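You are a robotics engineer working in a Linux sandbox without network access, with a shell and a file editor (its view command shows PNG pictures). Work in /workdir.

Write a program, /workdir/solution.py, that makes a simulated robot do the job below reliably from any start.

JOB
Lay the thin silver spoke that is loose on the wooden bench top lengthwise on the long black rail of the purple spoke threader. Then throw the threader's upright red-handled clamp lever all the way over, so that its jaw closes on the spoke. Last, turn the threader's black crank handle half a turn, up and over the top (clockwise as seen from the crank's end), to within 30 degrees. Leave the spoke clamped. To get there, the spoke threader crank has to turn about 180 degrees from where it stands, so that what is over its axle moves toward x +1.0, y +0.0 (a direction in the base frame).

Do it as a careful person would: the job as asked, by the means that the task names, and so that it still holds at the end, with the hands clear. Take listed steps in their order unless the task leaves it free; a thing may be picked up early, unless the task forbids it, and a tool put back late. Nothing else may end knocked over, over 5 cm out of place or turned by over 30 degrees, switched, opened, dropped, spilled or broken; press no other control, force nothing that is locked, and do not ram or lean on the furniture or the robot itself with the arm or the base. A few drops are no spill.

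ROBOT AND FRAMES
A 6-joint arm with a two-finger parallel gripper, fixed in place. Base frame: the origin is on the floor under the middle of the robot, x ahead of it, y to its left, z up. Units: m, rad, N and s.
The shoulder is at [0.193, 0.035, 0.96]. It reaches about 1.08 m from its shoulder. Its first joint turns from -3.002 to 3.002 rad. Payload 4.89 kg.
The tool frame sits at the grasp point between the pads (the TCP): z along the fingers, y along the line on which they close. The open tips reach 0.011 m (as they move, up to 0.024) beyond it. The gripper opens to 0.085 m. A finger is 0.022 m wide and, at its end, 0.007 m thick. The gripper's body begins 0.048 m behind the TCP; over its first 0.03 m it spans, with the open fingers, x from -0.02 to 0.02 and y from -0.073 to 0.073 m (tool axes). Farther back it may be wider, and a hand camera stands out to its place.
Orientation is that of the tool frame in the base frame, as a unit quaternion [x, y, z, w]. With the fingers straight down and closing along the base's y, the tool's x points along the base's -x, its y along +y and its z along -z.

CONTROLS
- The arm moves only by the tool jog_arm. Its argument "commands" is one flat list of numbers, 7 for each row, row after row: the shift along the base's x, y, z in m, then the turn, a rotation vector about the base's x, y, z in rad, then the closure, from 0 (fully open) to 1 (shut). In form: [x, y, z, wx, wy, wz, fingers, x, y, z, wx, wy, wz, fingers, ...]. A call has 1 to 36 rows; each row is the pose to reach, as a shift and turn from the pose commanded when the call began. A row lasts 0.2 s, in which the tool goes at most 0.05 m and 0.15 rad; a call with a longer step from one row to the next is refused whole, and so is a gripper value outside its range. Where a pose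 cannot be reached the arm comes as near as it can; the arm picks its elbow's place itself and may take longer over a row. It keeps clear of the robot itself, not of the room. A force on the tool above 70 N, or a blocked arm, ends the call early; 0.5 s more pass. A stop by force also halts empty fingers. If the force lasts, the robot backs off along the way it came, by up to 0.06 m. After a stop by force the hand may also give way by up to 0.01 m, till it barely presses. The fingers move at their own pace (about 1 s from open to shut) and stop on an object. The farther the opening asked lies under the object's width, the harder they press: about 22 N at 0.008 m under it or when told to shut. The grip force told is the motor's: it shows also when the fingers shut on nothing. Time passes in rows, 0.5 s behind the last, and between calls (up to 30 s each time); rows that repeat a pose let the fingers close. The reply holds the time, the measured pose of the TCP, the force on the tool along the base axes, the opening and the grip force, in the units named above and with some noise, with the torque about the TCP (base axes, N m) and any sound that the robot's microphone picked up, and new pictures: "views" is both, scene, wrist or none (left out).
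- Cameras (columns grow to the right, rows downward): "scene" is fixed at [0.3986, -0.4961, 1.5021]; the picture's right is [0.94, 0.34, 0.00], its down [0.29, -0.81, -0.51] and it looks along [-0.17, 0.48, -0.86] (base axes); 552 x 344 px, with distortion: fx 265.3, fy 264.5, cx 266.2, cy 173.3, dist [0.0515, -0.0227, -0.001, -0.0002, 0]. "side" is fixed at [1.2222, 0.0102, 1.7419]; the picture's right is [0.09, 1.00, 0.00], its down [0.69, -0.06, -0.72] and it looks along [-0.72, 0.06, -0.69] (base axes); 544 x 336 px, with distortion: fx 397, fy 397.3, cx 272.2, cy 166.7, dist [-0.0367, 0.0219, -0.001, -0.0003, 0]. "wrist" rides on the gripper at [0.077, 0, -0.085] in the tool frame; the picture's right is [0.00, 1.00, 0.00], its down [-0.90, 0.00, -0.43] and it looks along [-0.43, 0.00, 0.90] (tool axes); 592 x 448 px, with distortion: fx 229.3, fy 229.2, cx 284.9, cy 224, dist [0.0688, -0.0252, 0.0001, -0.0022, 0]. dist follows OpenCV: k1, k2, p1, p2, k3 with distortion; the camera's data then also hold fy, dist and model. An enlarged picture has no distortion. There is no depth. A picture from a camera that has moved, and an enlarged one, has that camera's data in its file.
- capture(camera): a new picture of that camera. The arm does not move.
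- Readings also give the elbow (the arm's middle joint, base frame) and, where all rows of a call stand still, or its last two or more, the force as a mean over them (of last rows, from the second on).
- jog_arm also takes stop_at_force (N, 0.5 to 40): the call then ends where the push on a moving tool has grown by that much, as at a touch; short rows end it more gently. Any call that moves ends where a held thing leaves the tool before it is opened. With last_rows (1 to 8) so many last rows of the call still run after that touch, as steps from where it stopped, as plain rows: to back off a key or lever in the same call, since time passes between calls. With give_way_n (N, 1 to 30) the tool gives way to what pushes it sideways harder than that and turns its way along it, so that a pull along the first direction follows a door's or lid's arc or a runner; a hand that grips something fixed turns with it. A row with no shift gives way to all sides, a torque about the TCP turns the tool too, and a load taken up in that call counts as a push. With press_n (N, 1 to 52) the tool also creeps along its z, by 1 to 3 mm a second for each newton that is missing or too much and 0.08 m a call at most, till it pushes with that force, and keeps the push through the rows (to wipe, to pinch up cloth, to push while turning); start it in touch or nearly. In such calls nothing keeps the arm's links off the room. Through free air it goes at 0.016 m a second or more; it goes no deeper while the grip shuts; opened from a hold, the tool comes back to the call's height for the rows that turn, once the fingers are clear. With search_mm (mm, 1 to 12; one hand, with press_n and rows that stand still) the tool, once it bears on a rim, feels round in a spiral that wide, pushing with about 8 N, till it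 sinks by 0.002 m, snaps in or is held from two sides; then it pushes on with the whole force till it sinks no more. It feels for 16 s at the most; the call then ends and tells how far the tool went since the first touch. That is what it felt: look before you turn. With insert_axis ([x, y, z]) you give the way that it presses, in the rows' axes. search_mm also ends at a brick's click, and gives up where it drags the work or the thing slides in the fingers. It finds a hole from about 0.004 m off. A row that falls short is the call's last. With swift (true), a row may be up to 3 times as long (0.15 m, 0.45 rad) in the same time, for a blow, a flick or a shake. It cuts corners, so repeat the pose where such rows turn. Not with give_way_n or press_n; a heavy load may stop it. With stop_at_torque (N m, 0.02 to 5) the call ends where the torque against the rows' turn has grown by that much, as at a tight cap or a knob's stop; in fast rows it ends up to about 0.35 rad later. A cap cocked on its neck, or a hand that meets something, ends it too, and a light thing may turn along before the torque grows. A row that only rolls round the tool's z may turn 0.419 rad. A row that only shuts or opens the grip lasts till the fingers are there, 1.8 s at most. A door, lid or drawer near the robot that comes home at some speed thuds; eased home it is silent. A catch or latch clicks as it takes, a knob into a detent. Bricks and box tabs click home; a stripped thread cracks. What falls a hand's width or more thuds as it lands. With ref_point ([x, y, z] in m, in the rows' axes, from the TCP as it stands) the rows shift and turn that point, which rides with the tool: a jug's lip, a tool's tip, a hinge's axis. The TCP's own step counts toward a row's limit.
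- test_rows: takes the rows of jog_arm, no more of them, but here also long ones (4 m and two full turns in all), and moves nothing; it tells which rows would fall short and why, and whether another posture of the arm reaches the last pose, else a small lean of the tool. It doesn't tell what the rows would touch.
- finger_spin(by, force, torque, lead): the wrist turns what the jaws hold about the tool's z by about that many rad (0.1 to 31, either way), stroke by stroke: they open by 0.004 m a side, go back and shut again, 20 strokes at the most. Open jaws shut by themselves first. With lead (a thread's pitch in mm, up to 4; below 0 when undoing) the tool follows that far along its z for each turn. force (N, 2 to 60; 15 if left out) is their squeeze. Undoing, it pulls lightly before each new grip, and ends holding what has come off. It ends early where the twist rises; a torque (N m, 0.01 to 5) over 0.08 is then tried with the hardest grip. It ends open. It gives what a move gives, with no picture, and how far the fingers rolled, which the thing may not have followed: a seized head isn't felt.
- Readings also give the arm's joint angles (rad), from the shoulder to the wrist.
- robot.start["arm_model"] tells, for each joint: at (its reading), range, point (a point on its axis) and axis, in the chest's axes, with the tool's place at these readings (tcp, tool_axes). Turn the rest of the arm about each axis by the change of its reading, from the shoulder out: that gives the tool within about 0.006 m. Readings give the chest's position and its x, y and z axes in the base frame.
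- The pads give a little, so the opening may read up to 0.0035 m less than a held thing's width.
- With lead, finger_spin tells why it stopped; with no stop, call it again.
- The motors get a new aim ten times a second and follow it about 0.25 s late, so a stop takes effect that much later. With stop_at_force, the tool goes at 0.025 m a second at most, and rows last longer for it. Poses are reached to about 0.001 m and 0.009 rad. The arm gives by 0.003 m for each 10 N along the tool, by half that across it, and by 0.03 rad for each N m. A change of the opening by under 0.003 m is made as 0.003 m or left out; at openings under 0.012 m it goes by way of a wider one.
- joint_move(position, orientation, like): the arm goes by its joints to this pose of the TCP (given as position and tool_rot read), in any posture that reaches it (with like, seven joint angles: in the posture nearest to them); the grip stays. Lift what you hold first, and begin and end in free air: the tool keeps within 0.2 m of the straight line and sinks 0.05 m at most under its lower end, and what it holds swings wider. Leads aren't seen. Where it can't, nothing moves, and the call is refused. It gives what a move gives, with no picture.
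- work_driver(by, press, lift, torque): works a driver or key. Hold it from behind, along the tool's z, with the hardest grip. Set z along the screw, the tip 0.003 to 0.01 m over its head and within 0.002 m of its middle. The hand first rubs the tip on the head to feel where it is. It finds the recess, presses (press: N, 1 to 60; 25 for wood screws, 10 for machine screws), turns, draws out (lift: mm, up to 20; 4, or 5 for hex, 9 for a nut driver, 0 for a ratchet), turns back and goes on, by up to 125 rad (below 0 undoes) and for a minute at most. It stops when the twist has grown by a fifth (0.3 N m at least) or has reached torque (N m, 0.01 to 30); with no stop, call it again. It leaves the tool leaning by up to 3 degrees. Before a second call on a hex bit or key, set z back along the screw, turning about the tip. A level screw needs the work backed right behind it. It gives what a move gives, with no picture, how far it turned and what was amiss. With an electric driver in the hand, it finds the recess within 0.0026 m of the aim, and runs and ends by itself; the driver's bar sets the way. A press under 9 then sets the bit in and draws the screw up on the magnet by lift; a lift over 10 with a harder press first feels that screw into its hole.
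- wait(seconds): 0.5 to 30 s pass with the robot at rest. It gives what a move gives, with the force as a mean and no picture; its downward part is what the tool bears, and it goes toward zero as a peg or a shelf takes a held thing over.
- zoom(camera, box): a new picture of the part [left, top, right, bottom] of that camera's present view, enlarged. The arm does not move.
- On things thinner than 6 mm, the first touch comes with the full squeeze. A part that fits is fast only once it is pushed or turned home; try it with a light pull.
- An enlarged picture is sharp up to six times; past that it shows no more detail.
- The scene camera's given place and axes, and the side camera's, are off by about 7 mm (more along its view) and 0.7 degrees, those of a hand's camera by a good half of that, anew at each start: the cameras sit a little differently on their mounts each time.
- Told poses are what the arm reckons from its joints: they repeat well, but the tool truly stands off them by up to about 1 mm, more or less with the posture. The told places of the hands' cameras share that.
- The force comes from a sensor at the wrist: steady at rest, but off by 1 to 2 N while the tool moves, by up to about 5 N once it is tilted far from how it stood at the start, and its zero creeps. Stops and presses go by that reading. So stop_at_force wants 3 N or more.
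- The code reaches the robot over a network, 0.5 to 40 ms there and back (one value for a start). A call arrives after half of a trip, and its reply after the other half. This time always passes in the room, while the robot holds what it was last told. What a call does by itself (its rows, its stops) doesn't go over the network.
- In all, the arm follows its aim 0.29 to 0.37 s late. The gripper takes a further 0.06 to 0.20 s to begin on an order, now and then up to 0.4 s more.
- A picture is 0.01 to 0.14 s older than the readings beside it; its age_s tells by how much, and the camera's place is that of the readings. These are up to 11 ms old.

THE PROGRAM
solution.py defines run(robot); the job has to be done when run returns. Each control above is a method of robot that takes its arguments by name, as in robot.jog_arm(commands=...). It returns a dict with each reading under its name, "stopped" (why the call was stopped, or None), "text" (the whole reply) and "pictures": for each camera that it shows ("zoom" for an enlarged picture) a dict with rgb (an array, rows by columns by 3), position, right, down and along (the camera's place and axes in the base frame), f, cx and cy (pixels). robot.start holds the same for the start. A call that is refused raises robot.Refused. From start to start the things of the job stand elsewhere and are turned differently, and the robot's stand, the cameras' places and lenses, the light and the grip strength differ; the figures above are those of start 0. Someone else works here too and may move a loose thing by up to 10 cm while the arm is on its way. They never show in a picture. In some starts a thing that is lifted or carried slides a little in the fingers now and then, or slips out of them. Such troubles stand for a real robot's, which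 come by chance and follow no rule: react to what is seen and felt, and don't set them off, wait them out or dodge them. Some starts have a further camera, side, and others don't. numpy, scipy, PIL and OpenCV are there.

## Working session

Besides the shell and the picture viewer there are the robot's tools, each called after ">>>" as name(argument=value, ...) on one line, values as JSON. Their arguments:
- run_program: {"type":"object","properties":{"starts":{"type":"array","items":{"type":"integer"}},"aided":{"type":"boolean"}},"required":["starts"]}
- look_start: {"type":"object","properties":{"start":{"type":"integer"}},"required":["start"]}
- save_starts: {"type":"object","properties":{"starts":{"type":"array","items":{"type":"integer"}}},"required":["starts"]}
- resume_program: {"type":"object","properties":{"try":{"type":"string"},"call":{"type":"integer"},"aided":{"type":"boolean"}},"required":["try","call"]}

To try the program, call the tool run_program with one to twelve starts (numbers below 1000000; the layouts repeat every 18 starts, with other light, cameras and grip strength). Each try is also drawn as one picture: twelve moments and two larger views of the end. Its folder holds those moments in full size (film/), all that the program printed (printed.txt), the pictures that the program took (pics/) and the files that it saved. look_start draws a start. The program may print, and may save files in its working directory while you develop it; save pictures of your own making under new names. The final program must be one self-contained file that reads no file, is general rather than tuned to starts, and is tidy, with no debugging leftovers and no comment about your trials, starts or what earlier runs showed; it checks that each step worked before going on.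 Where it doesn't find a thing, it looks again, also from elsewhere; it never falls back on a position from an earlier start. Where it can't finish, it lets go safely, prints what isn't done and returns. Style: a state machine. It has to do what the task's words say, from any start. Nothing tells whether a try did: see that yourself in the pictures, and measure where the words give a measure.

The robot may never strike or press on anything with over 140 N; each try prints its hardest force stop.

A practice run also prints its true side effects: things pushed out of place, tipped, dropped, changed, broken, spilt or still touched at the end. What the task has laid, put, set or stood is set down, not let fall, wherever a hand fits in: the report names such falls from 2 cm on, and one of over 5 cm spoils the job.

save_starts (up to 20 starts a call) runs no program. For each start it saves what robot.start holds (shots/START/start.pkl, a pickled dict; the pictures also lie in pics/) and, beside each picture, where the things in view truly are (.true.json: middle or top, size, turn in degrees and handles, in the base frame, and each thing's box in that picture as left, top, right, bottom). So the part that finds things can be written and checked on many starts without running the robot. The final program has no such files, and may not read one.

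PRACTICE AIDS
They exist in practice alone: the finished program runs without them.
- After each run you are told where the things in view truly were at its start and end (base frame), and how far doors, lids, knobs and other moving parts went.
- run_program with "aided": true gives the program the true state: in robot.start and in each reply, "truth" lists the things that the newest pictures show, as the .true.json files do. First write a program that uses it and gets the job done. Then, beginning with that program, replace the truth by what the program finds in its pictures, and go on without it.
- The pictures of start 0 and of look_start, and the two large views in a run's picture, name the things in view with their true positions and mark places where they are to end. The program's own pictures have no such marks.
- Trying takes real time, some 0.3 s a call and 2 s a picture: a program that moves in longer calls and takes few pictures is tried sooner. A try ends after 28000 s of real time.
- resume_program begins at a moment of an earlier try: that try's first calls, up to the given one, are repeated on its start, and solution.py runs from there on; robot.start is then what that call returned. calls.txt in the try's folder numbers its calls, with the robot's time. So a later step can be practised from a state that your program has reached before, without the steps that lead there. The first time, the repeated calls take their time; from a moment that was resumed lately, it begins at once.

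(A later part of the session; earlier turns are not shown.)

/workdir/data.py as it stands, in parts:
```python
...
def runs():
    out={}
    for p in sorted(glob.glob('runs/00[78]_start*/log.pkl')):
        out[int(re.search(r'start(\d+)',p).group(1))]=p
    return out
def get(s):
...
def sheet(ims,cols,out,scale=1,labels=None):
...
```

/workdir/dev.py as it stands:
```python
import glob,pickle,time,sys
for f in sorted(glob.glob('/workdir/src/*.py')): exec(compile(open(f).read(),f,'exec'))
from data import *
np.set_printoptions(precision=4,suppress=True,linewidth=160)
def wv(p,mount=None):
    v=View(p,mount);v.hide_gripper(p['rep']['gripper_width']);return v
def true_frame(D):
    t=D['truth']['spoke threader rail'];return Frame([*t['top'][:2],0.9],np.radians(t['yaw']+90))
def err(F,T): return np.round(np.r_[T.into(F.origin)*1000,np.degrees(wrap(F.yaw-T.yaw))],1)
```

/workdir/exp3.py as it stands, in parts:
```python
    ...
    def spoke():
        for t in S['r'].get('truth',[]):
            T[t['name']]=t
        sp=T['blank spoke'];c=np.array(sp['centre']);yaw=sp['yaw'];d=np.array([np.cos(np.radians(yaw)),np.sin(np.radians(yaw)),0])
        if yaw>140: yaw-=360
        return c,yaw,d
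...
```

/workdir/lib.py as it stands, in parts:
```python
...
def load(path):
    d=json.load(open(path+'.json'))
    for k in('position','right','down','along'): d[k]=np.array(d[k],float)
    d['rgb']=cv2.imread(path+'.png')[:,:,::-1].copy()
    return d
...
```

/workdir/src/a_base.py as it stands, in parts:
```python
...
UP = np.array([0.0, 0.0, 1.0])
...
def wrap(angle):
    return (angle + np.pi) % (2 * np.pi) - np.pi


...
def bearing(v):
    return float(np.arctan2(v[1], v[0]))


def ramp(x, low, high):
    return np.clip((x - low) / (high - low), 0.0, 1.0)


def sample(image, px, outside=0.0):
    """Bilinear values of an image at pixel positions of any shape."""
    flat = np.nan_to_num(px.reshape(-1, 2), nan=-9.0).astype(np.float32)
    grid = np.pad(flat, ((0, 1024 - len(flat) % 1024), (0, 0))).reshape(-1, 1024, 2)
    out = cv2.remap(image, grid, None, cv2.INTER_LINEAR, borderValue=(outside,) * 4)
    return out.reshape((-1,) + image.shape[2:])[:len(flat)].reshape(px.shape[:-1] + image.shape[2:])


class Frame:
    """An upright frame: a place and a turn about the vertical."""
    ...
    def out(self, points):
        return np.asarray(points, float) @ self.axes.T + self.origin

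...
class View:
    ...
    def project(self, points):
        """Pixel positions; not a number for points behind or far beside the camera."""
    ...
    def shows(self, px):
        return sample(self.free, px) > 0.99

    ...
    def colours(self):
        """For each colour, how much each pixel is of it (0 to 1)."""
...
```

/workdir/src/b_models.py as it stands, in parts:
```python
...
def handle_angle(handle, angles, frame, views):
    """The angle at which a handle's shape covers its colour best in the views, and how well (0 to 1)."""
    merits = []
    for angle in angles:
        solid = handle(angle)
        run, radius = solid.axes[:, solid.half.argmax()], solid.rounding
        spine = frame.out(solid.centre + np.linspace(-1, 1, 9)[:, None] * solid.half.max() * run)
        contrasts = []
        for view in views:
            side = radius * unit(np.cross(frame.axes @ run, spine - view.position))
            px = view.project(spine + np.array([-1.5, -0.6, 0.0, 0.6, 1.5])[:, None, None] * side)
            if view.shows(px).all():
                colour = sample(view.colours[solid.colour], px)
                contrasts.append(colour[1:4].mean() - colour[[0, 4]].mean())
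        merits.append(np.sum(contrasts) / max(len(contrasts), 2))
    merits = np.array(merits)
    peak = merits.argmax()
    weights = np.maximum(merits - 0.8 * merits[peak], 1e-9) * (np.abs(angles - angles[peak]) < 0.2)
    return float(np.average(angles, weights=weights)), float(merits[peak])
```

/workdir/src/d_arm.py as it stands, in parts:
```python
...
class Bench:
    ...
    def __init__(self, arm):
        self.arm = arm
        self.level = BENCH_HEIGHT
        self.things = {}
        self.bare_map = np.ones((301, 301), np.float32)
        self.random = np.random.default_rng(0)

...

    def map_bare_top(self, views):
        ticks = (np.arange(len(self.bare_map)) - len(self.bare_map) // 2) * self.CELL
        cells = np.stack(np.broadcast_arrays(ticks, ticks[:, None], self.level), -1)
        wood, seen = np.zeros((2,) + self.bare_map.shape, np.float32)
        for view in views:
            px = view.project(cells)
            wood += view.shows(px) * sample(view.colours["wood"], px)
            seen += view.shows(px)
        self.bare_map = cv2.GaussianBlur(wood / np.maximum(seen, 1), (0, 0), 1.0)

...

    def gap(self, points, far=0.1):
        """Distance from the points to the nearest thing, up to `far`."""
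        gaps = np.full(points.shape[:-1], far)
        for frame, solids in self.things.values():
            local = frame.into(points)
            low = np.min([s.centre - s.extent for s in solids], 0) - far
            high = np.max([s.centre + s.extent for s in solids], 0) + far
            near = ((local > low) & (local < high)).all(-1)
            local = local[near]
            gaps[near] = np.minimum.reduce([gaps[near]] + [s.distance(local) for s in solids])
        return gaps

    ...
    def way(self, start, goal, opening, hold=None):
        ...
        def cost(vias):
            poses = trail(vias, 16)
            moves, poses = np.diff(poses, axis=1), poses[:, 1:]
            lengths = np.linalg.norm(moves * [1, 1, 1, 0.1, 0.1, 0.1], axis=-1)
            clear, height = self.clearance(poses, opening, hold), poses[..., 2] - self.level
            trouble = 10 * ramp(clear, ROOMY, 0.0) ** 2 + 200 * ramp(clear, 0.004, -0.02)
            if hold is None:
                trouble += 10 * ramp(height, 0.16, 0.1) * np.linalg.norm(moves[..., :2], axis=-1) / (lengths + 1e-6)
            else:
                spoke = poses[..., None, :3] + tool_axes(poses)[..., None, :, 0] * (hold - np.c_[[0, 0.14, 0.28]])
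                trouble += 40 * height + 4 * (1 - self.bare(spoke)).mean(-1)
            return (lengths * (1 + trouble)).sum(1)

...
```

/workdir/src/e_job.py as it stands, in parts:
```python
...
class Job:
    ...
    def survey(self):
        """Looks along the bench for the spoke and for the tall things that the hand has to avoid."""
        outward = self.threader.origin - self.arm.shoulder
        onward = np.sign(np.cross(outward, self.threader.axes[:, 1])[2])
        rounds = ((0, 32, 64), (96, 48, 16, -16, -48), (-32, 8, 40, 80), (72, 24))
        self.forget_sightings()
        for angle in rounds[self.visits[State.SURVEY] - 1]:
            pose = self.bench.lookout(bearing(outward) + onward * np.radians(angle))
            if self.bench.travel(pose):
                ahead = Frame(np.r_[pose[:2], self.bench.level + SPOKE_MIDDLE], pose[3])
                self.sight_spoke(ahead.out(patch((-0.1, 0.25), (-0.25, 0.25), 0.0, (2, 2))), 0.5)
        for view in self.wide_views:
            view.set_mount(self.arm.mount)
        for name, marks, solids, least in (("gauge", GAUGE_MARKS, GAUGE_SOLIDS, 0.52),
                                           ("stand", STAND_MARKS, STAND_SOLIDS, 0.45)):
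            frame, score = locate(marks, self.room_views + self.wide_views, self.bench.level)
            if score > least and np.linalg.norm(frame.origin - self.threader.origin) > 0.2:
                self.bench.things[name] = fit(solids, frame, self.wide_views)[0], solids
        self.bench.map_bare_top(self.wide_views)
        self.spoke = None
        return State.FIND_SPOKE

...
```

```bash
            return State.THROW_LEVER
        if not self.clamped():
            raise Halt("the jaw hasn't closed on the spoke")
        self.steps_done = 2
        return State.TURN_CRANK

    def turn_crank(self):
        """Turns the crank in strokes, in each of which the hand turns with the handle that it grips."""
        target = self.crank_start + np.pi
        stops = np.linspace(self.crank, target, int(abs(target - self.crank) / np.radians(66)) + 2)
        self.arm.grip(0.05)
        for begin, end in zip(stops, stops[1:]):
            if not self.crank_stroke(begin, end):
                break
        self.look_at_handles()
        if abs(self.crank - target) > CRANK_TOLERANCE:
            print(f"The crank has turned {np.degrees(self.crank - self.crank_start):.0f} degrees; turning on.")
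            return State.TURN_CRANK
        return State.FINAL_CHECK

    def final_check(self):
        if self.lever < LEVER_HOME or not self.clamped():
            self.steps_done = 1
            raise Halt("the spoke is no longer clamped")
        self.steps_done = 3
        return State.DONE

    # The threader

    def note_threader(self):
        self.bench.things["threader"] = self.threader, threader_solids(self.lever, self.crank)

    def threader_lookouts(self):
        return [pose_at(self.threader.out(place), self.threader.yaw + swing) for place, swing in (
            ((0.0, -0.13, 0.24), -np.pi / 2), ((0.03, -0.08, 0.3), 0.0), ((0.0, -0.1, 0.24), np.pi / 2))]

    def read_handles(self, views):
        """Takes the lever's and the crank's angle from the views; tells whether both show."""
        lever, red = handle_angle(lever_handle, np.radians(np.arange(-10, 76.0)), self.threader, views)
        crank, black = handle_angle(crank_handle, np.radians(np.arange(-60, 260.0, 2)), self.threader, views)
        if red > 0.3:
            self.lever = lever
        if black > 0.3:
            self.crank = crank
        self.note_threader()
        return min(red, black) > 0.3

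    def look_at_handles(self):
        self.arm.follow(raised(self.arm.pose, max(self.bench.level + 0.22 - self.arm.pose[2], 0.0)))
        self.arm.grip(FULL_OPENING)
        handles = self.threader.out(np.array([LEVER_PIVOT + [0.04, 0.0, 0.04], CRANK_AXLE]))
        poses = sorted(self.arm.unwound(self.threader_lookouts()), key=lambda pose: abs(pose[3] - self.arm.pose[3]))
        looks = []
        for pose in poses:
            if self.bench.travel(pose):
                looks.append(self.arm.look(handles))
                if len(looks) > 1 and self.read_handles(sum(looks, [])):
                    return
        raise Halt("the lever and the crank don't show")

    def lever_poses(self, angles):
        """Poses at which the side of the shut finger tips lies against the lever's handle."""
        places = [LEVER_PIVOT + turn([0, 1, 0], a) @ [-LEVER_RADIUS, 0.0, 0.062] + [-0.007, 0.0, TIP_REACH]
                  for a in angles]
        return self.easier_way_round(lambda way: [pose_at(self.threader.out(p), self.threader.yaw - way * np.pi / 2)
                                                  for p in places])

    def easier_way_round(self, poses_for):
        """The poses with the hand the usual way round (1) where the arm manages that, else the other way (-1)."""
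        for way in (1, -1):
            poses = self.arm.unwound(poses_for(way))
            if self.arm.posture(poses)[2].min() > 0 and np.ptp(poses[:, 3]) < 0.1:
                return poses
        raise Halt("the threader is out of reach")

    def crank_stroke(self, begin, end):
        def gripping(angle, way, back=0.005):
            lean = angle - (begin + end) / 2
            place = CRANK_AXLE + turn([0, 1, 0], angle) @ [-CRANK_RADIUS, 0, 0] + turn([0, 1, 0], lean) @ UP * back
            return pose_at(self.threader.out(place), self.threader.yaw + way * np.pi / 2, 0.0, way * lean)

        above, near, *arc, away = self.easier_way_round(lambda way: (
            [gripping(begin, way, 0.09), gripping(begin, way, 0.04)]
            + [gripping(a, way) for a in np.linspace(begin, end, 13)] + [gripping(end, way, 0.09)]))
        if not (self.bench.travel(above) and self.arm.follow(near)):
            raise Halt("the hand cannot get to the crank")
        turned = False
        if self.arm.follow(arc[0], stop_at_force=8):
            self.arm.grip(0.0)
            if abs(self.arm.opening - 2 * HANDLE_RADIUS) < 0.006:
                turned = self.arm.follow(*arc[1:], pace=0.6) and abs(self.arm.opening - 2 * HANDLE_RADIUS) < 0.006
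            self.arm.grip(0.05)
        if turned:
            self.crank = end
            self.note_threader()
        pose = self.arm.pose
        self.arm.follow(pose - np.r_[0.085 * tool_axes(pose)[:, 2], 0.0, 0.0, 0.0])
        return turned

    # Seeing the spoke

    def forget_sightings(self):
        self.sightings, self.eyes = [], []

    def sight_spoke(self, points, half_width):
        """Looks for silver lines round the points, from where the hand is."""
        views = self.arm.look(points)
        sightings = Chart(views, points.mean(0), half_width).sightings()[:4]
        for s in sightings:
            s.closed &= self.bench.in_sight(s.eye, s.ends + np.outer([-0.008, 0.008], s.run))
        self.wide_views.append(views[0])
        self.eyes.append(views[0].position)
        self.sightings.append(sightings)

    def agreed_spoke(self, least):
        """The likeliest spoke that sightings from two places agree on and that rests on something."""
        pairs = [(a, b) for one, other in itertools.combinations(self.sightings, 2) for a in one for b in other
                 if a.merit + b.merit > least and min(a.merit, b.merit) > 0.25 and abs(a.run @ b.run) > 0.97]
        for a, b in sorted(pairs, key=lambda pair: -pair[0].merit - pair[1].merit)[:8]:
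            ends = triangulate(a, b, self.bench.level)
            if ends is not None:
                lowest = ends[:, 2].min() - self.bench.level
                propped = self.bench.gap(along(ends, 30)).min() < 0.012
                if -0.008 < lowest < (RAIL_TOP + 0.025 if propped else 0.012):
                    return ends
        return None

    def locate_spoke(self):
        """Looks from one place after another till the spoke's place is sure; tells whether it is."""
        for looks in range(6):
            ends = self.agreed_spoke(1.5 if len(self.eyes) < 3 else 0.9)
            if ends is not None:
                self.spoke = ends
                return True
            leads = [s for sightings in self.sightings for s in sightings if s.merit > 0.4]
            lead = max(leads, key=lambda s: s.merit).ends if leads else self.spoke
            if lead is None or looks == 5:
                return False
            if self.arm.pose[2] < self.bench.level + 0.12:
                self.rise()
            pose = self.bench.best_lookout(along(lead, 9), self.eyes)
            if self.bench.travel(pose):
                if self.arm.closure:
                    self.arm.grip(FULL_OPENING)
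                margin = 0.04 if leads else 0.1
                self.sight_spoke((lead[:, None] + patch((-margin, margin), (-margin, margin), 0.0, (2, 2))).reshape(-1, 3), 0.4)
            else:
                self.eyes.append(pose[:3] + tool_axes(pose) @ CAMERA_PLACE)

    def sight_between_fingers(self, height):
        """The silver line that runs toward the gap between the fingers, from the camera's side; and the view."""
        pose, views = self.arm.pose, self.arm.look()
        run = heading(pose[3])
        for s in Chart(views, np.r_[pose[:2], height], 0.16).sightings():
            s = s.toward(run)
            if s.run @ run > 0.99 and abs(np.cross(s.run, pose[:3] - s.ends[0])[2]) < 0.012:
                return s, views[0]
        return None, views[0]

    def lies_on_rail(self):
        ends = self.threader.into(self.spoke)
        x, y, z = ends.T
        return (RAIL_SIDES[0] < x.min() and x.max() < RAIL_SIDES[1] + 0.003
                and RAIL_ROOM[0] - 0.004 < y.min() and y.max() < RAIL_ROOM[1] + 0.002
                and np.abs(z - RAIL_TOP - SPOKE_MIDDLE).max() < 0.008)

    def clamped(self):
        """Whether the spoke lies on the rail, pushed over to the fence."""
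        self.forget_sightings()
        return (self.locate_spoke() and self.lies_on_rail()
                and self.threader.into(self.spoke.mean(0))[0] > RAIL_SIDES[1] - 0.008)

    # Handling the spoke

    def choose_grasp(self):
        """Pose, opening, distance from the end on the camera's side, and whether that end is the head."""
        best, least = None, np.inf
        for head_held, ends in ((True, self.spoke), (False, self.spoke[::-1])):
            run = unit(ends[1] - ends[0])
            holds = np.arange(0.02, SPOKE_LENGTH - 0.015, 0.005)
            poses = self.arm.unwound([pose_at(ends[0] + run * hold + UP * (TIP_REACH - SPOKE_MIDDLE), bearing(run))
                                      for hold in holds])
            _, roll, _ = self.arm.posture(poses)
            poses[:, 3] += roll - np.clip(roll, 0.02 - Arm.ROLL, Arm.ROLL - 0.02)
            shafts = np.array([raised(poses, z) for z in np.linspace(0.004, 0.16, 14)])
            unseen = (holds < SEEN_HOLDS[0] + 0.004) | (holds > SEEN_HOLDS[1] - 0.007)
            costs = (10 * np.abs(holds - BEST_HOLD) + 2.5 * unseen + 1.5 * (not head_held and not self.turned_round)
                     + 5 * ramp(self.bench.bare(poses), 0.6, 0.2))
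            for extra, opening in enumerate((0.03, 0.02, 0.012)):
                clear = self.bench.clearance(shafts, opening).min(0)
                total = np.where(clear > 0.001, costs + extra + 8 * ramp(clear, 0.03, 0.0) ** 2, np.inf)
                if total.min() < least:
                    least, best = total.min(), (poses[total.argmin()], opening, holds[total.argmin()], head_held)
        return best

    def holding(self):
        return self.arm.closure == 1 and 0.0012 < self.arm.opening < 0.007

    def measure_hold(self):
        """Looks how far the held spoke's near end is from the TCP; tells whether that end shows."""
        pose = self.arm.pose
        sighting, _ = self.sight_between_fingers(pose[2] - TIP_REACH + SPOKE_MIDDLE)
        if sighting is None or not sighting.closed[0]:
            return False
        self.hold = float((pose[:3] - sighting.ends[0]) @ sighting.run)
        return self.hold > SEEN_HOLDS[0] - 0.015

    def rail_pose(self, aside, height, shift=0.0, flipped=False):
        """The pose that holds the spoke parallel to the rail, with its middle level with the rail's but for `shift`."""
        way = -1 if flipped else 1
        place = [aside, np.mean(RAIL_ROOM) + shift + way * (SPOKE_LENGTH / 2 - self.hold), height + TIP_REACH]
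        return self.arm.unwound(pose_at(self.threader.out(place), self.threader.yaw - way * np.pi / 2))

    def carry_through(self, *poses):
        """Moves with the spoke; tells whether it is still held."""
        arrived = self.arm.follow(*poses, pace=0.8)
        if self.holding() and not arrived:
            raise Halt("the arm was held up while it carried the spoke")
        return self.holding()

    def expect_spoke_at_hand(self, height):
        pose = self.arm.pose
        self.spoke = np.r_[pose[:2], height] + np.outer([-self.hold, SPOKE_LENGTH - self.hold], heading(pose[3]))
        self.hold = None

    def lose_spoke(self):
        print("The spoke has slipped out of the fingers; looking for it.")
        self.expect_spoke_at_hand(self.bench.level + SPOKE_MIDDLE)
        return State.FIND_SPOKE

    def set_down(self, opening):
        """Lowers the spoke till it rests, lets go and lifts the hand off it."""
        self.arm.touch_down(self.arm.pose[2] - TIP_REACH - self.bench.level + 0.005)
        self.arm.grip(opening)
        self.expect_spoke_at_hand(self.arm.pose[2] - TIP_REACH + SPOKE_MIDDLE)
        self.arm.follow(raised(self.arm.pose, 0.05))

    def rise(self):
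        """Lifts the empty hand straight up, as far as there is room."""
        poses = np.array([raised(self.arm.pose, z) for z in np.arange(0.01, 0.15, 0.01)])
        free = np.minimum.accumulate(self.bench.clearance(poses, self.arm.opening)) > 0.003
        if free.any():
            self.arm.follow(poses[free][-1])

    def let_go(self):
        """Puts down what the fingers hold and takes the hand clear."""
        try:
            if self.hold is not None and self.holding():
                self.set_down(0.01)
            self.rise()
        except self.robot.Refused as refusal:
            print(f"The hand stays where it is: {refusal}")


def run(robot):
    Job(robot).run()
E
cat > tail.py <<'E'


# ---- dev tail
import pickle, time as _time, traceback
np.set_printoptions(precision=4, suppress=True, linewidth=170)
class _Spy:
    def __init__(s, robot):
        s._r = robot; s.start = robot.start; s.Refused = robot.Refused; s.log = [('start', {}, robot.start)]; s.truth = {}
        s.note(robot.start)
    def note(s, r):
        for t in r.get('truth') or []: s.truth[t['name']] = t
    def __getattr__(s, n):
        f = getattr(s._r, n)
        def call(**kw):
            r = f(**kw); s.log.append((n, kw, r)); s.note(r)
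            if n == 'jog_arm':
                odd = [l for l in r['text'].split('\n') if 'out of reach' in l]
                if odd or (r['stopped'] and kw.get('stop_at_force') != 4): print('  !', len(s.log) - 1, str(r['stopped'])[:90], odd[:1], r['position'])
            return r
        return call
def run(robot):
    spy = _Spy(robot); job = Job(spy); lines = []
    for st in State:
        if st is State.DONE: continue
        def wrapd(f, name):
            def g():
                t = _time.process_time(); n = f()
                F = job.threader
                sp = None if job.spoke is None else np.round(F.into(job.spoke) * 1000).astype(int).tolist()
                spy.log.append(('state', dict(name=name, next=n.value, thr=F and (F.origin.copy(), F.yaw), mount=job.arm.mount.copy(), spoke=job.spoke, hold=job.hold,
                    things={k: (v[0].origin.copy(), v[0].yaw) for k, v in job.bench.things.items()}, bare=job.bench.bare_map, lever=job.lever, crank=job.crank), {}))
                lines.append(f"{name} t={job.arm.reply['time']:.0f} cpu={_time.process_time()-t:.1f} lvl={job.bench.level:.4f} sp={sp} hold={job.hold} L={np.degrees(job.lever):.1f} C={np.degrees(job.crank):.1f} {list(job.bench.things)}")
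                return n
            return g
        setattr(job, st.value, wrapd(getattr(job, st.value), st.value))
    try: job.run()
    except Exception: traceback.print_exc(); print(traceback.format_exc()[-600:])
    open('states.txt', 'w').write('\n'.join(lines) + '\n')
    pickle.dump(spy.log, open('log.pkl', 'wb'))
E
cat > build.sh <<'E'
cd /workdir; if [ "$1" = final ]; then cat src/*.py > solution.py; else cat src/*.py tail.py > solution.py; fi; python -c "import solution"
E
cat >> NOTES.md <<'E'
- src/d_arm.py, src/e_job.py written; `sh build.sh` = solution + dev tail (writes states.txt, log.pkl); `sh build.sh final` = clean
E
sh build.sh; wc solution.py
cat > t10.py <<'E'
from dev import *
class R: pass
FR=pickle.load(open('frames.pkl','rb'))
for s in runs():
    D=get(s);fr,m=FR[s];r=R();r.start=D['scene']['rep'];j=Job(r);j.arm.mount=m
    e=[]
    for k in('A','B','C','S0','S64'):
        j.arm.reply=D[k]['rep'];w,roll,mg=j.arm.posture(j.arm.pose);e.append(roll-j.arm.reply['joint angles'][-1])
    j.threader=Frame(*fr[0]);j.note_threader();j.bench.set_level(fr[0][0][2])
    j.bench.things['gauge']=Frame(*fr[1]),GAUGE_SOLIDS;j.bench.things['stand']=Frame(*fr[2]),STAND_SOLIDS
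    j.bench.map_bare_top([wv(D[k],m) for k in('A','B','C','S0','S32','S64')])
    cv=[wv(D[k],m) for k in('A','B','C','Az0','Bz0','Cz0')]
    hl=handle_angle(lever_handle,np.radians(np.arange(-10,76.)),j.threader,cv);hc=handle_angle(crank_handle,np.radians(np.arange(-60,260.,2)),j.threader,cv)
    for k in('S0','S32','S64'):
        vs=[wv(D[q],m) for q in D if q.startswith(k)];j.arm.look=lambda p:vs
        j.sight_spoke(vs[0].on_level(vs[0].middle-[0,60],fr[0][0][2]+0.002),0.5)
    t=time.time();j.spoke=j.agreed_spoke(0.9);t1=time.time()
    sp=D['truth']['blank spoke'];c=np.array(sp['centre']);d=heading(np.radians(sp['yaw']));E=c+np.outer([-.1415,.1415],d);E[:,2]+=j.bench.level-.9
    g=j.choose_grasp();t2=time.time();j.hold=g[2]
    goal=j.rail_pose(-0.11,CARRY_HEIGHT);st=raised(g[0],CARRY_HEIGHT);way=j.bench.way(st,goal,0.0,j.hold);t3=time.time()
    K=[st]+way;P=np.concatenate([np.linspace(a,b,50) for a,b in zip(K,K[1:])])
    print(s,f'J6err {np.abs(e).max():.3f} L {np.degrees(hl[0]):.1f} {hl[1]:.2f} C {np.degrees(hc[0]):.1f} {hc[1]:.2f}',np.round((j.spoke-E)*1000).astype(int).ravel(),
      [[round(x.merit,2) for x in S[:2]] for S in j.sightings].__repr__().replace('np.float64',''),f'open {g[1]} hold {g[2]:.3f} {g[3]} clr {j.bench.clearance(P,0.,j.hold).min():.3f} zmax {P[:,2].max():.3f} dyaw {np.degrees(goal[3]-st[3]):.0f} t {t1-t:.1f} {t2-t1:.1f} {t3-t2:.1f}',flush=True)
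    im=cv2.resize(np.uint8(np.dstack([j.bench.bare_map*200]*3)),None,fx=4,fy=4)
    for i,p in enumerate(P[::6]):
        a=p[:3]-j.hold*heading(p[3]);b=a+.283*heading(p[3]);q=lambda x:tuple(np.int32((x[:2]/.01+150.5)*4).tolist())
        cv2.line(im,q(a),q(b),(255,10*i,0),1);cv2.circle(im,q(p),2,(0,0,255),-1)
    ims=globals().setdefault('IMS',[]);ims.append(im[300:1000,620:1020])
sheet(IMS,5,'v/a.png',0.8,list(runs()))
E
python t10.py
```

```text
 1393  7915 68345 solution.py
18 J6err 0.013 L -0.4 1.00 C -3.9 0.87 [0 2 0 1 4 0] [[(0.29), (0.21)], [(1.0), (0.25)], [(0.99), (0.33)]] open 0.03 hold 0.080 True clr 0.038 zmax 0.957 dyaw -68 t 0.1 0.1 0.9
21 J6err 0.016 L -0.5 1.00 C 4.4 0.92 [-1 -1  0 -2 -1  0] [[(0.24), (0.21)], [(1.0), (0.99)], [(1.0), (0.79)]] open 0.03 hold 0.080 True clr 0.037 zmax 0.964 dyaw 9 t 0.1 0.0 0.9
22 J6err 0.013 L -0.5 1.00 C -3.2 0.98 [-1  2  0 -1  2  0] [[(0.25), (0.21)], [(0.82), (0.33)], [(1.0), (0.45)]] open 0.03 hold 0.080 True clr 0.019 zmax 0.957 dyaw -239 t 0.1 0.0 0.7
23 J6err 0.014 L -0.4 1.00 C 0.4 1.00 [1 1 0 2 2 0] [[(0.42), (0.21)], [(1.0), (0.38)], [(0.99), (0.42)]] open 0.03 hold 0.080 True clr 0.040 zmax 0.956 dyaw -52 t 0.1 0.0 0.8
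24 J6err 0.012 L -0.4 1.00 C -1.9 0.98 [ 3  1  0  2 -2  0] [[(1.0), (0.24)], [(0.99), (0.25)], [(1.0), (0.72)]] open 0.03 hold 0.080 True clr 0.009 zmax 0.973 dyaw -62 t 0.1 0.0 0.9
25 J6err 0.014 L -0.4 1.00 C -0.7 0.99 [5 1 0 5 0 0] [[(0.43), (0.42)], [(0.97), (0.39)], [(0.84), (0.37)]] open 0.03 hold 0.020 True clr 0.026 zmax 0.968 dyaw -131 t 0.0 0.1 0.8
26 J6err 0.015 L -0.6 1.00 C 0.3 0.99 [-4  2  0 -2  0  0] [[(0.99), (0.3)], [(0.98), (0.21)], [(0.31), (0.24)]] open 0.03 hold 0.080 True clr 0.031 zmax 0.968 dyaw -140 t 0.0 0.1 0.8
27 J6err 0.014 L -0.3 0.98 C -0.2 1.00 [2 3 0 3 1 0] [[(0.46), (0.27)], [(1.0), (0.3)], [(1.0), (0.33)]] open 0.03 hold 0.080 True clr 0.023 zmax 0.957 dyaw -119 t 0.1 0.0 0.8
28 J6err 0.015 L -0.4 1.00 C -2.1 0.97 [ 1  0  0  0 -1  0] [[(0.45), (0.29)], [(0.99), (0.46)], [(1.0), (0.31)]] open 0.03 hold 0.080 True clr 0.040 zmax 0.957 dyaw -23 t 0.0 0.0 0.8
29 J6err 0.014 L -0.2 0.99 C -0.3 1.00 [ 0  0  0 -1  0  0] [[(0.98), (0.18)], [(1.0), (0.52)], [(1.0), (0.33)]] open 0.03 hold 0.050 False clr 0.028 zmax 0.964 dyaw -166 t 0.0 0.1 0.9
30 J6err 0.014 L -0.4 0.99 C 0.4 1.00 [3 0 0 3 1 0] [[(0.21), (0.2)], [(0.89), (0.17)], [(0.86), (0.34)]] open 0.03 hold 0.080 True clr 0.031 zmax 0.963 dyaw -77 t 0.0 0.0 0.8
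31 J6err 0.015 L -0.4 0.99 C 1.0 1.00 [0 2 0 1 2 0] [[(0.38), (0.18)], [(0.99), (0.36)], [(0.99), (0.34)]] open 0.03 hold 0.080 True clr 0.018 zmax 0.956 dyaw -225 t 0.0 0.0 0.7
32 J6err 0.013 L -0.4 0.99 C 4.4 0.93 [ 4  0  0  3 -1  0] [[(0.22), (0.21)], [(1.0), (0.21)], [(1.0), (0.42)]] open 0.03 hold 0.050 True clr 0.036 zmax 0.952 dyaw -28 t 0.0 0.1 0.9
33 J6err 0.014 L -0.4 0.99 C -4.7 0.99 [-1  1  0  2  1  0] [[(0.24), (0.22)], [(1.0), (0.54)], [(1.0), (1.0)]] open 0.03 hold 0.080 True clr 0.035 zmax 0.953 dyaw -6 t 0.0 0.0 0.9
35 J6err 0.015 L -0.3 1.00 C -0.8 0.98 [ 3  0  0  0 -1  0] [[(0.24), (0.21)], [(0.99), (0.4)], [(1.0), (0.42)]] open 0.03 hold 0.080 True clr 0.040 zmax 0.959 dyaw -21 t 0.0 0.0 0.7
```

View /workdir/v/a.png

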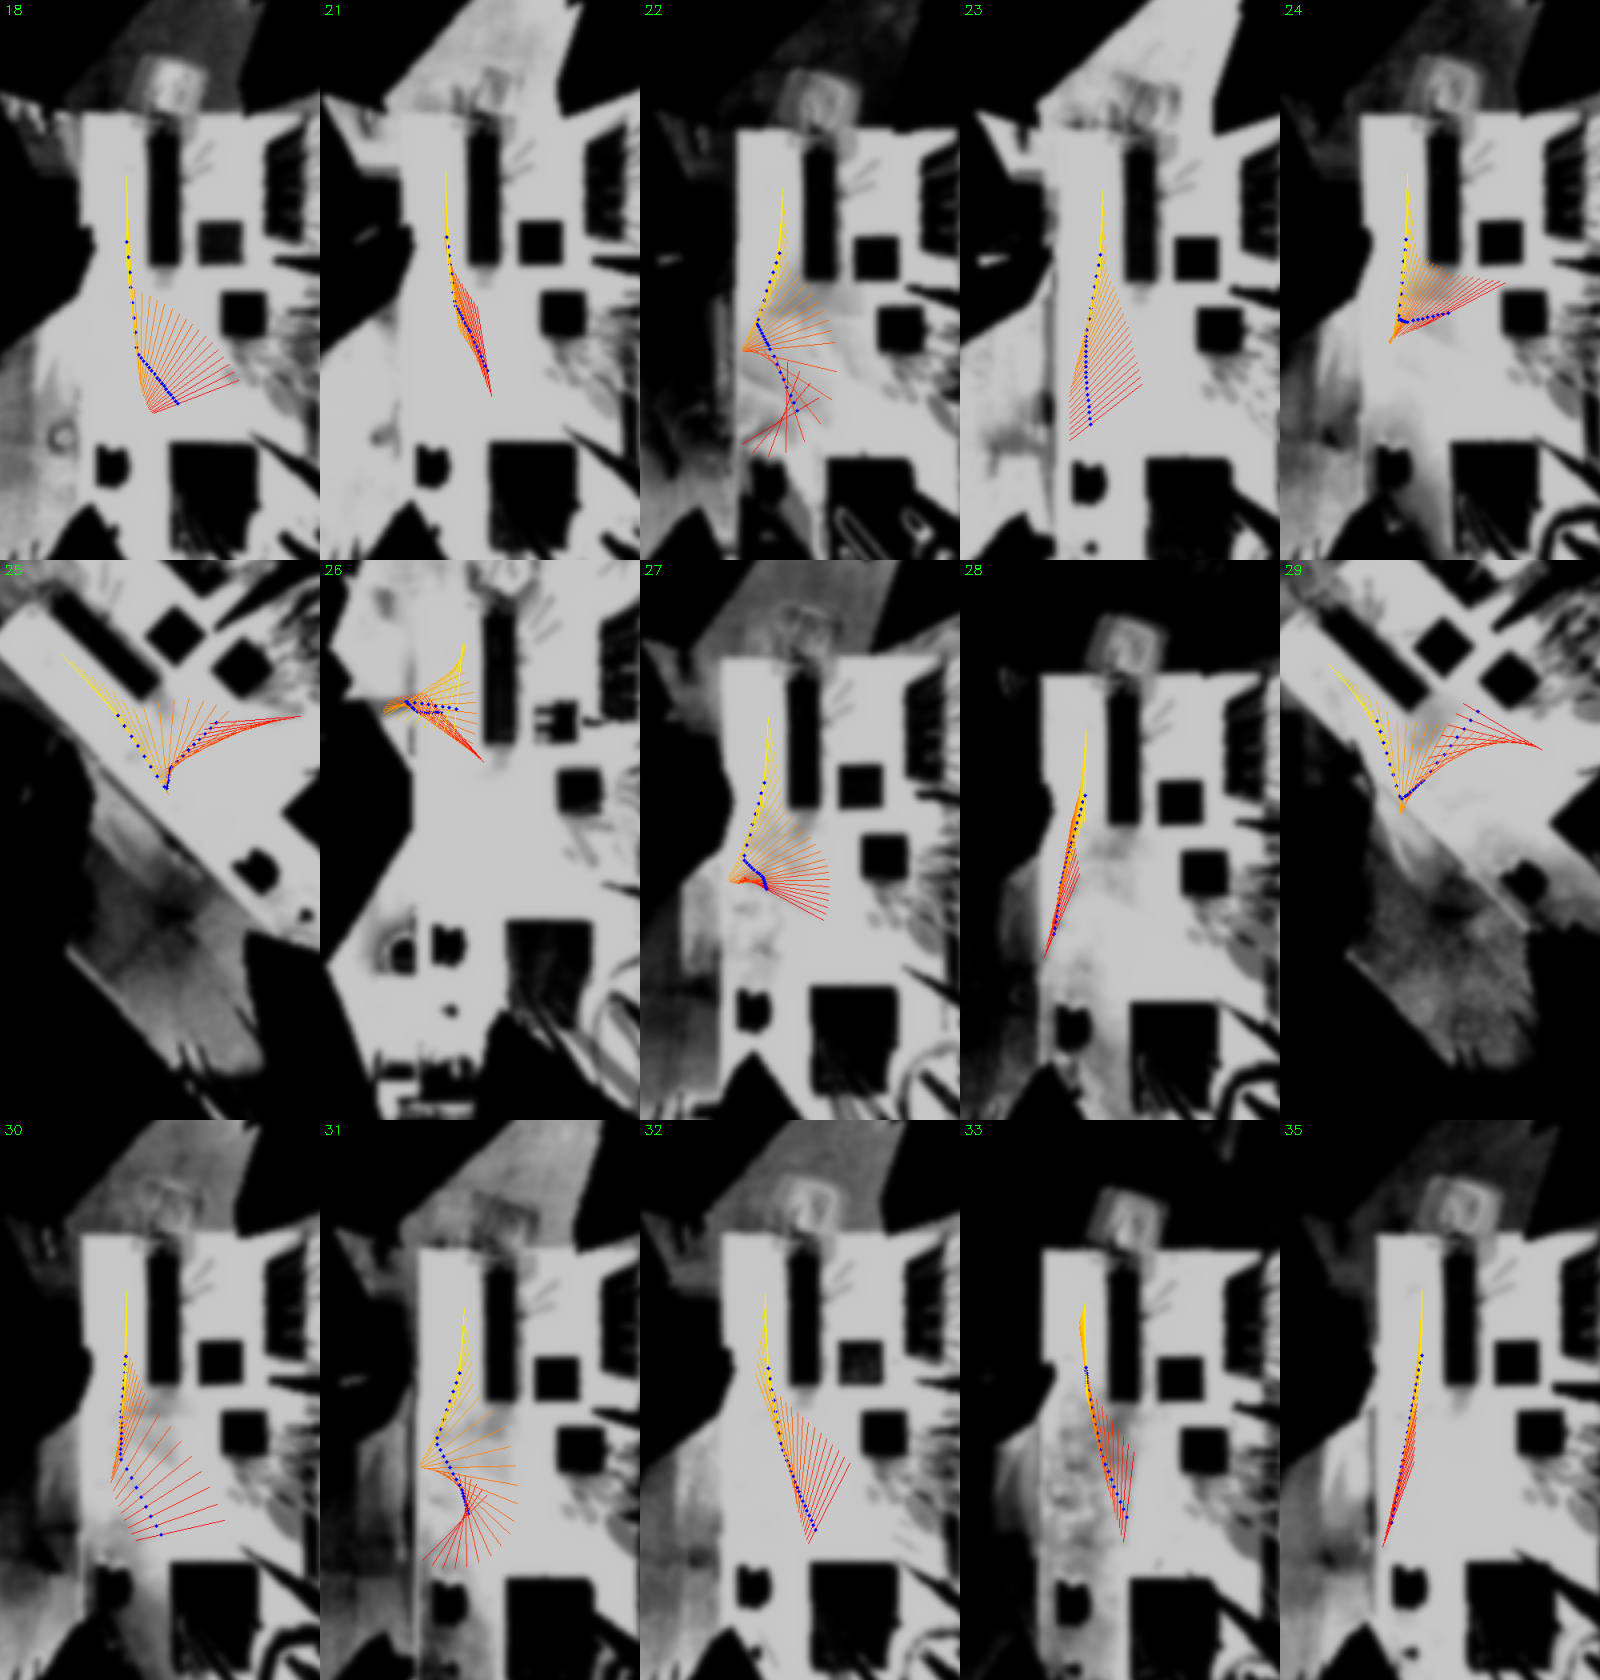

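```bash
cd /workdir && cat > t11.py <<'E'
from dev import *
FR=pickle.load(open('frames.pkl','rb'))
ims=[]
for s in runs():
    D=get(s);fr,m=FR[s];T=Frame(*fr[0])
    u,v=np.meshgrid(np.arange(-0.5,0.45,0.01),np.arange(-0.5,1.1,0.01));P=T.out(np.dstack([u,v,0*u]))
    L=[]
    for k in('A','B','C','S0','S32','S64'):
        w=wv(D[k],m);px=w.project(P);c=sample(cv2.GaussianBlur(w.rgb,(0,0),1.5),px);L.append(np.where(w.shows(px)&(sample(w.colours['wood'],px)>0.5),c[...,2]/(c[...,0]+1),np.nan))
    L=np.array(L)
    import warnings;warnings.simplefilter('ignore')
    lo=np.nanmin(L,0);ref=np.nanmedian(L[:,(np.abs(u)<0.15)&(np.abs(v)<0.25)])
    bench=(u>-0.23)&(u<0.1)&(v>-0.27)&(v<0.7);floor=(u<-0.28)
    print(s,f'{ref:.2f}',np.nanpercentile(lo[bench]-ref,[50,90,99]).round(2),np.nanpercentile(lo[floor]-ref,[1,10,50]).round(2))
    ims.append(np.uint8(np.nan_to_num(ramp(lo-ref,0.14,0.06))*255))
sheet(ims,8,'v/a.png',2.2,list(runs()))
E
python t11.py
```

```text
18 0.65 [-0.01  0.02  0.04] [0.02 0.07 0.12]
21 0.56 [-0.    0.03  0.05] [0.06 0.1  0.15]
22 0.64 [0.01 0.1  0.15] [-0.08  0.02  0.09]
23 0.57 [-0.01  0.04  0.06] [-0.12  0.05  0.13]
24 0.66 [0.   0.06 0.08] [0.04 0.1  0.13]
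25 0.64 [-0.    0.05  0.07] [-0.11  0.    0.13]
26 0.56 [-0.    0.05  0.08] [0.12 0.15 0.19]
27 0.68 [0.   0.08 0.11] [0.01 0.08 0.1 ]
28 0.70 [0.   0.04 0.06] [-0.18  0.02  0.09]
29 0.65 [-0.    0.06  0.09] [0.07 0.09 0.12]
30 0.66 [0.   0.07 0.1 ] [0.01 0.11 0.14]
31 0.67 [0.   0.08 0.11] [-0.1  -0.02  0.15]
32 0.65 [-0.    0.04  0.06] [0.03 0.1  0.13]
33 0.74 [0.   0.05 0.07] [0.02 0.04 0.07]
35 0.68 [-0.    0.04  0.06] [-0.14  0.05  0.12]
```

View /workdir/v/a.png

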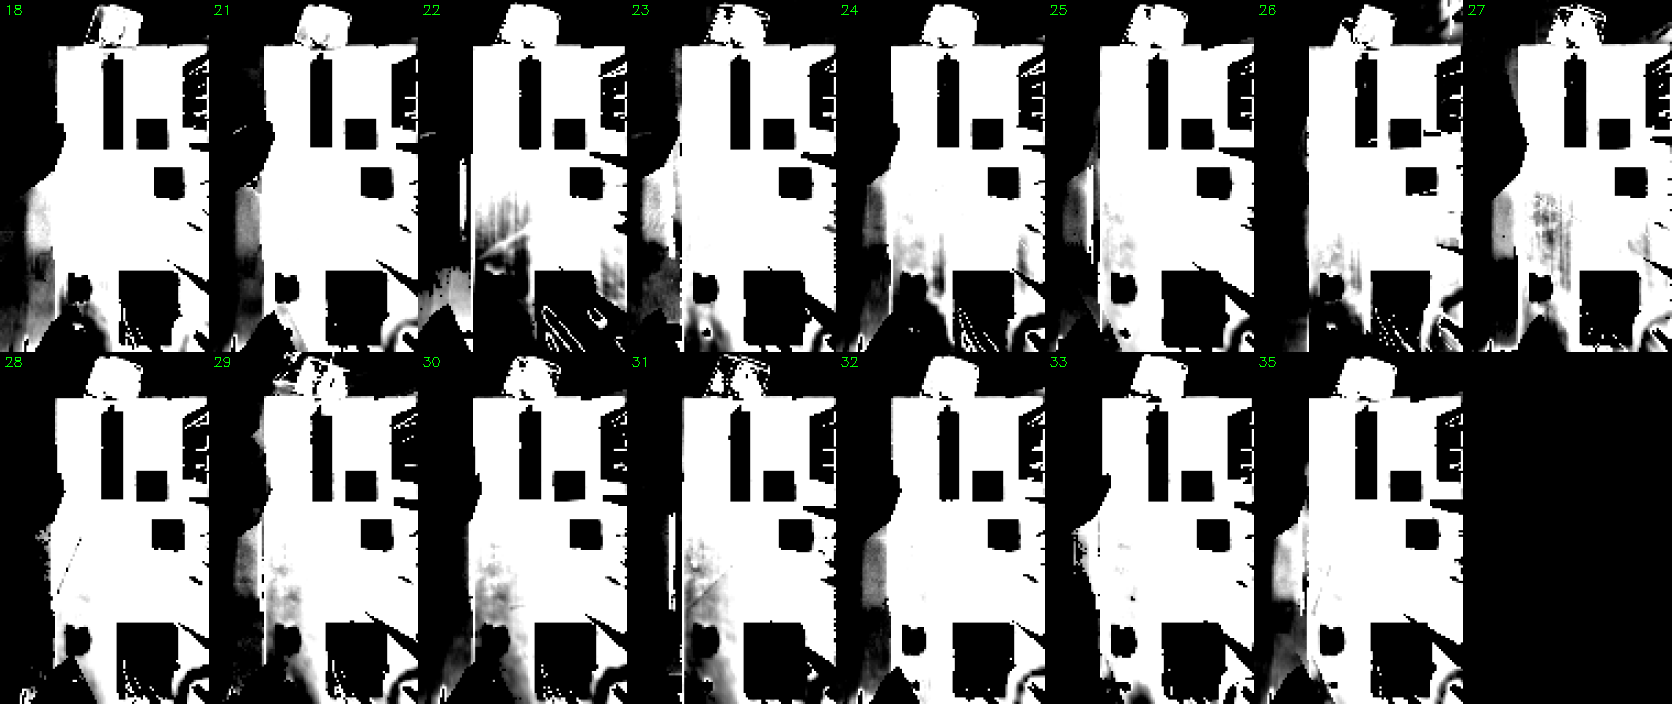

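```bash
cd /workdir && python - <<'E'
p='src/d_arm.py';s=open(p).read()
a=s.index("    def map_bare_top");b=s.index("    def gap(")
s=s[:a]+'''    def map_top(self, views, middle):
        """Notes where the top is bare wood, and where its edge runs between `middle` and the robot."""
        ticks = (np.arange(len(self.bare_map)) - len(self.bare_map) // 2) * self.CELL
        cells = np.stack(np.broadcast_arrays(ticks, ticks[:, None], self.level), -1)
        paleness = np.ones(self.bare_map.shape, np.float32)
        for view in views:
            px = view.project(cells)
            wood, colour = view.shows(px) & (sample(view.colours["wood"], px) > 0.5), sample(view.rgb, px)
            paleness[wood] = np.minimum(paleness, colour[..., 2] / (colour[..., 0] + 1))[wood]
        usual = np.median(paleness[(paleness < 1) & (np.linalg.norm(cells - middle, axis=-1) < 0.2)])
        self.bare_map = np.float32(ramp(paleness - usual, 0.12, 0.04))
        best = 0.0
        for inward in map(heading, bearing(middle - self.arm.shoulder) + np.radians(np.arange(-75, 75))):
            offsets = np.arange(self.arm.shoulder @ inward + 0.1, middle @ inward - 0.1, 0.01)
            lines = offsets[:, None, None] * inward + ticks[:, None] * np.cross(UP, inward)
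            steps = (self.bare(lines + 0.015 * inward) - self.bare(lines - 0.015 * inward)).sum(1)
            if len(steps) and steps.max() > best:
                best, self.inward, self.edge = steps.max(), inward, offsets[steps.argmax()]
        self.bare_map = cv2.GaussianBlur(np.float32((paleness < 1) & (self.inside(cells) > 0)), (0, 0), 1.0)

    def bare(self, points):
        """How surely there is bare wood under the points (0 to 1)."""
        return sample(self.bare_map, points[..., :2] / self.CELL + len(self.bare_map) // 2)

    def inside(self, points):
        """How far in from the bench's near edge the points are."""
        return points @ self.inward - self.edge

'''+s[b:]
s=s.replace("""        self.random = np""","""        self.inward, self.edge = UP, 0.0
        self.random = np""")
s=s.replace("""                trouble += 40 * height + 4 * (1 - self.bare(spoke)).mean(-1)
""","""                trouble += 40 * height + 3 * (1 - self.bare(spoke)).mean(-1)
                trouble += 20 * ramp(self.inside(spoke[..., 1, :]), 0.13, 0.0) ** 2
""")
open(p,'w').write(s)
p='src/e_job.py';s=open(p).read()
s=s.replace("self.bench.map_bare_top(self.wide_views)","self.bench.map_top(self.wide_views, self.threader.origin)")
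open(p,'w').write(s)
p='src/b_models.py';s=open(p).read()
s=s.replace("np.array([-1.5, -0.6, 0.0, 0.6, 1.5])[:, None, None]","np.linspace(-1.7, 1.7, 18)[:, None, None]")
s=s.replace("colour[1:4].mean() - colour[[0, 4]].mean()","colour[4:-4].mean() - (colour[:4].mean() + colour[-4:].mean()) / 2")
s=s.replace("0.8 * merits[peak]","0.9 * merits[peak]")
open(p,'w').write(s)
p='t10.py';s=open(p).read()
s=s.replace("map_bare_top([wv(D[k],m) for k in('A','B','C','S0','S32','S64')])","map_top([wv(D[k],m) for k in('A','B','C','S0','S32','S64')],j.threader.origin)")
s=s.replace("      [[round(x.merit,2) for x in S[:2]] for S in j.sightings].__repr__().replace('np.float64',''),","      f'edge {j.bench.inside(j.threader.origin):.3f} {np.degrees(wrap(bearing(j.bench.inward)-j.threader.yaw)):.0f}',")
open(p,'w').write(s)
E
python t10.py
```

```text
18 J6err 0.013 L -0.3 0.96 C -0.1 0.80 [0 2 0 1 4 0] edge 0.246 1 open 0.03 hold 0.080 True clr 0.038 zmax 0.955 dyaw -68 t 0.1 0.1 0.9
21 J6err 0.016 L -0.4 0.95 C 0.6 0.81 [-1 -1  0 -2 -1  0] edge 0.259 0 open 0.03 hold 0.080 True clr 0.040 zmax 0.961 dyaw 9 t 0.0 0.0 0.8
22 J6err 0.013 L -0.3 0.95 C 1.1 0.90 [-1  2  0 -1  2  0] edge 0.248 2 open 0.03 hold 0.080 True clr 0.026 zmax 0.965 dyaw -239 t 0.1 0.0 0.7
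23 J6err 0.014 L -0.3 0.95 C 1.4 0.85 [1 1 0 2 2 0] edge 0.259 1 open 0.03 hold 0.080 True clr 0.040 zmax 0.956 dyaw -52 t 0.1 0.0 0.8
24 J6err 0.012 L -0.2 0.96 C 2.1 0.92 [ 3  1  0  2 -2  0] edge 0.260 1 open 0.03 hold 0.080 True clr 0.026 zmax 0.966 dyaw -62 t 0.1 0.0 0.9
25 J6err 0.014 L -0.3 0.97 C 2.0 0.91 [5 1 0 5 0 0] edge 0.256 0 open 0.03 hold 0.020 True clr 0.013 zmax 1.021 dyaw -131 t 0.0 0.1 0.9
26 J6err 0.015 L -0.2 0.93 C 1.5 0.85 [-4  2  0 -2  0  0] edge 0.253 1 open 0.03 hold 0.080 True clr 0.027 zmax 1.049 dyaw -140 t 0.0 0.1 1.1
27 J6err 0.014 L -0.3 0.94 C 2.7 0.92 [2 3 0 3 1 0] edge 0.248 1 open 0.03 hold 0.080 True clr 0.022 zmax 0.960 dyaw -119 t 0.0 0.0 0.7
28 J6err 0.015 L -0.3 0.96 C 1.7 0.89 [ 1  0  0  0 -1  0] edge 0.259 1 open 0.03 hold 0.080 True clr 0.032 zmax 0.957 dyaw -23 t 0.0 0.0 0.8
29 J6err 0.014 L -0.2 0.93 C 0.6 0.87 [ 0  0  0 -1  0  0] edge 0.259 4 open 0.03 hold 0.050 False clr 0.023 zmax 0.965 dyaw -166 t 0.0 0.1 0.9
30 J6err 0.014 L -0.2 0.96 C 2.1 0.92 [3 0 0 3 1 0] edge 0.260 1 open 0.03 hold 0.080 True clr 0.040 zmax 0.963 dyaw -77 t 0.0 0.0 0.8
31 J6err 0.015 L -0.3 0.96 C 3.3 0.94 [0 2 0 1 2 0] edge 0.249 2 open 0.03 hold 0.080 True clr 0.040 zmax 0.953 dyaw -225 t 0.0 0.0 0.6
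32 J6err 0.013 L -0.6 0.95 C 1.9 0.87 [ 4  0  0  3 -1  0] edge 0.260 1 open 0.03 hold 0.050 True clr 0.036 zmax 0.950 dyaw -28 t 0.0 0.1 0.8
33 J6err 0.014 L -0.4 0.95 C 1.5 0.96 [-1  1  0  2  1  0] edge 0.238 1 open 0.03 hold 0.080 True clr 0.034 zmax 0.956 dyaw -6 t 0.0 0.0 0.8
35 J6err 0.015 L -0.2 0.96 C 2.2 0.92 [ 3  0  0  0 -1  0] edge 0.250 1 open 0.03 hold 0.080 True clr 0.039 zmax 0.959 dyaw -21 t 0.0 0.0 0.7
```

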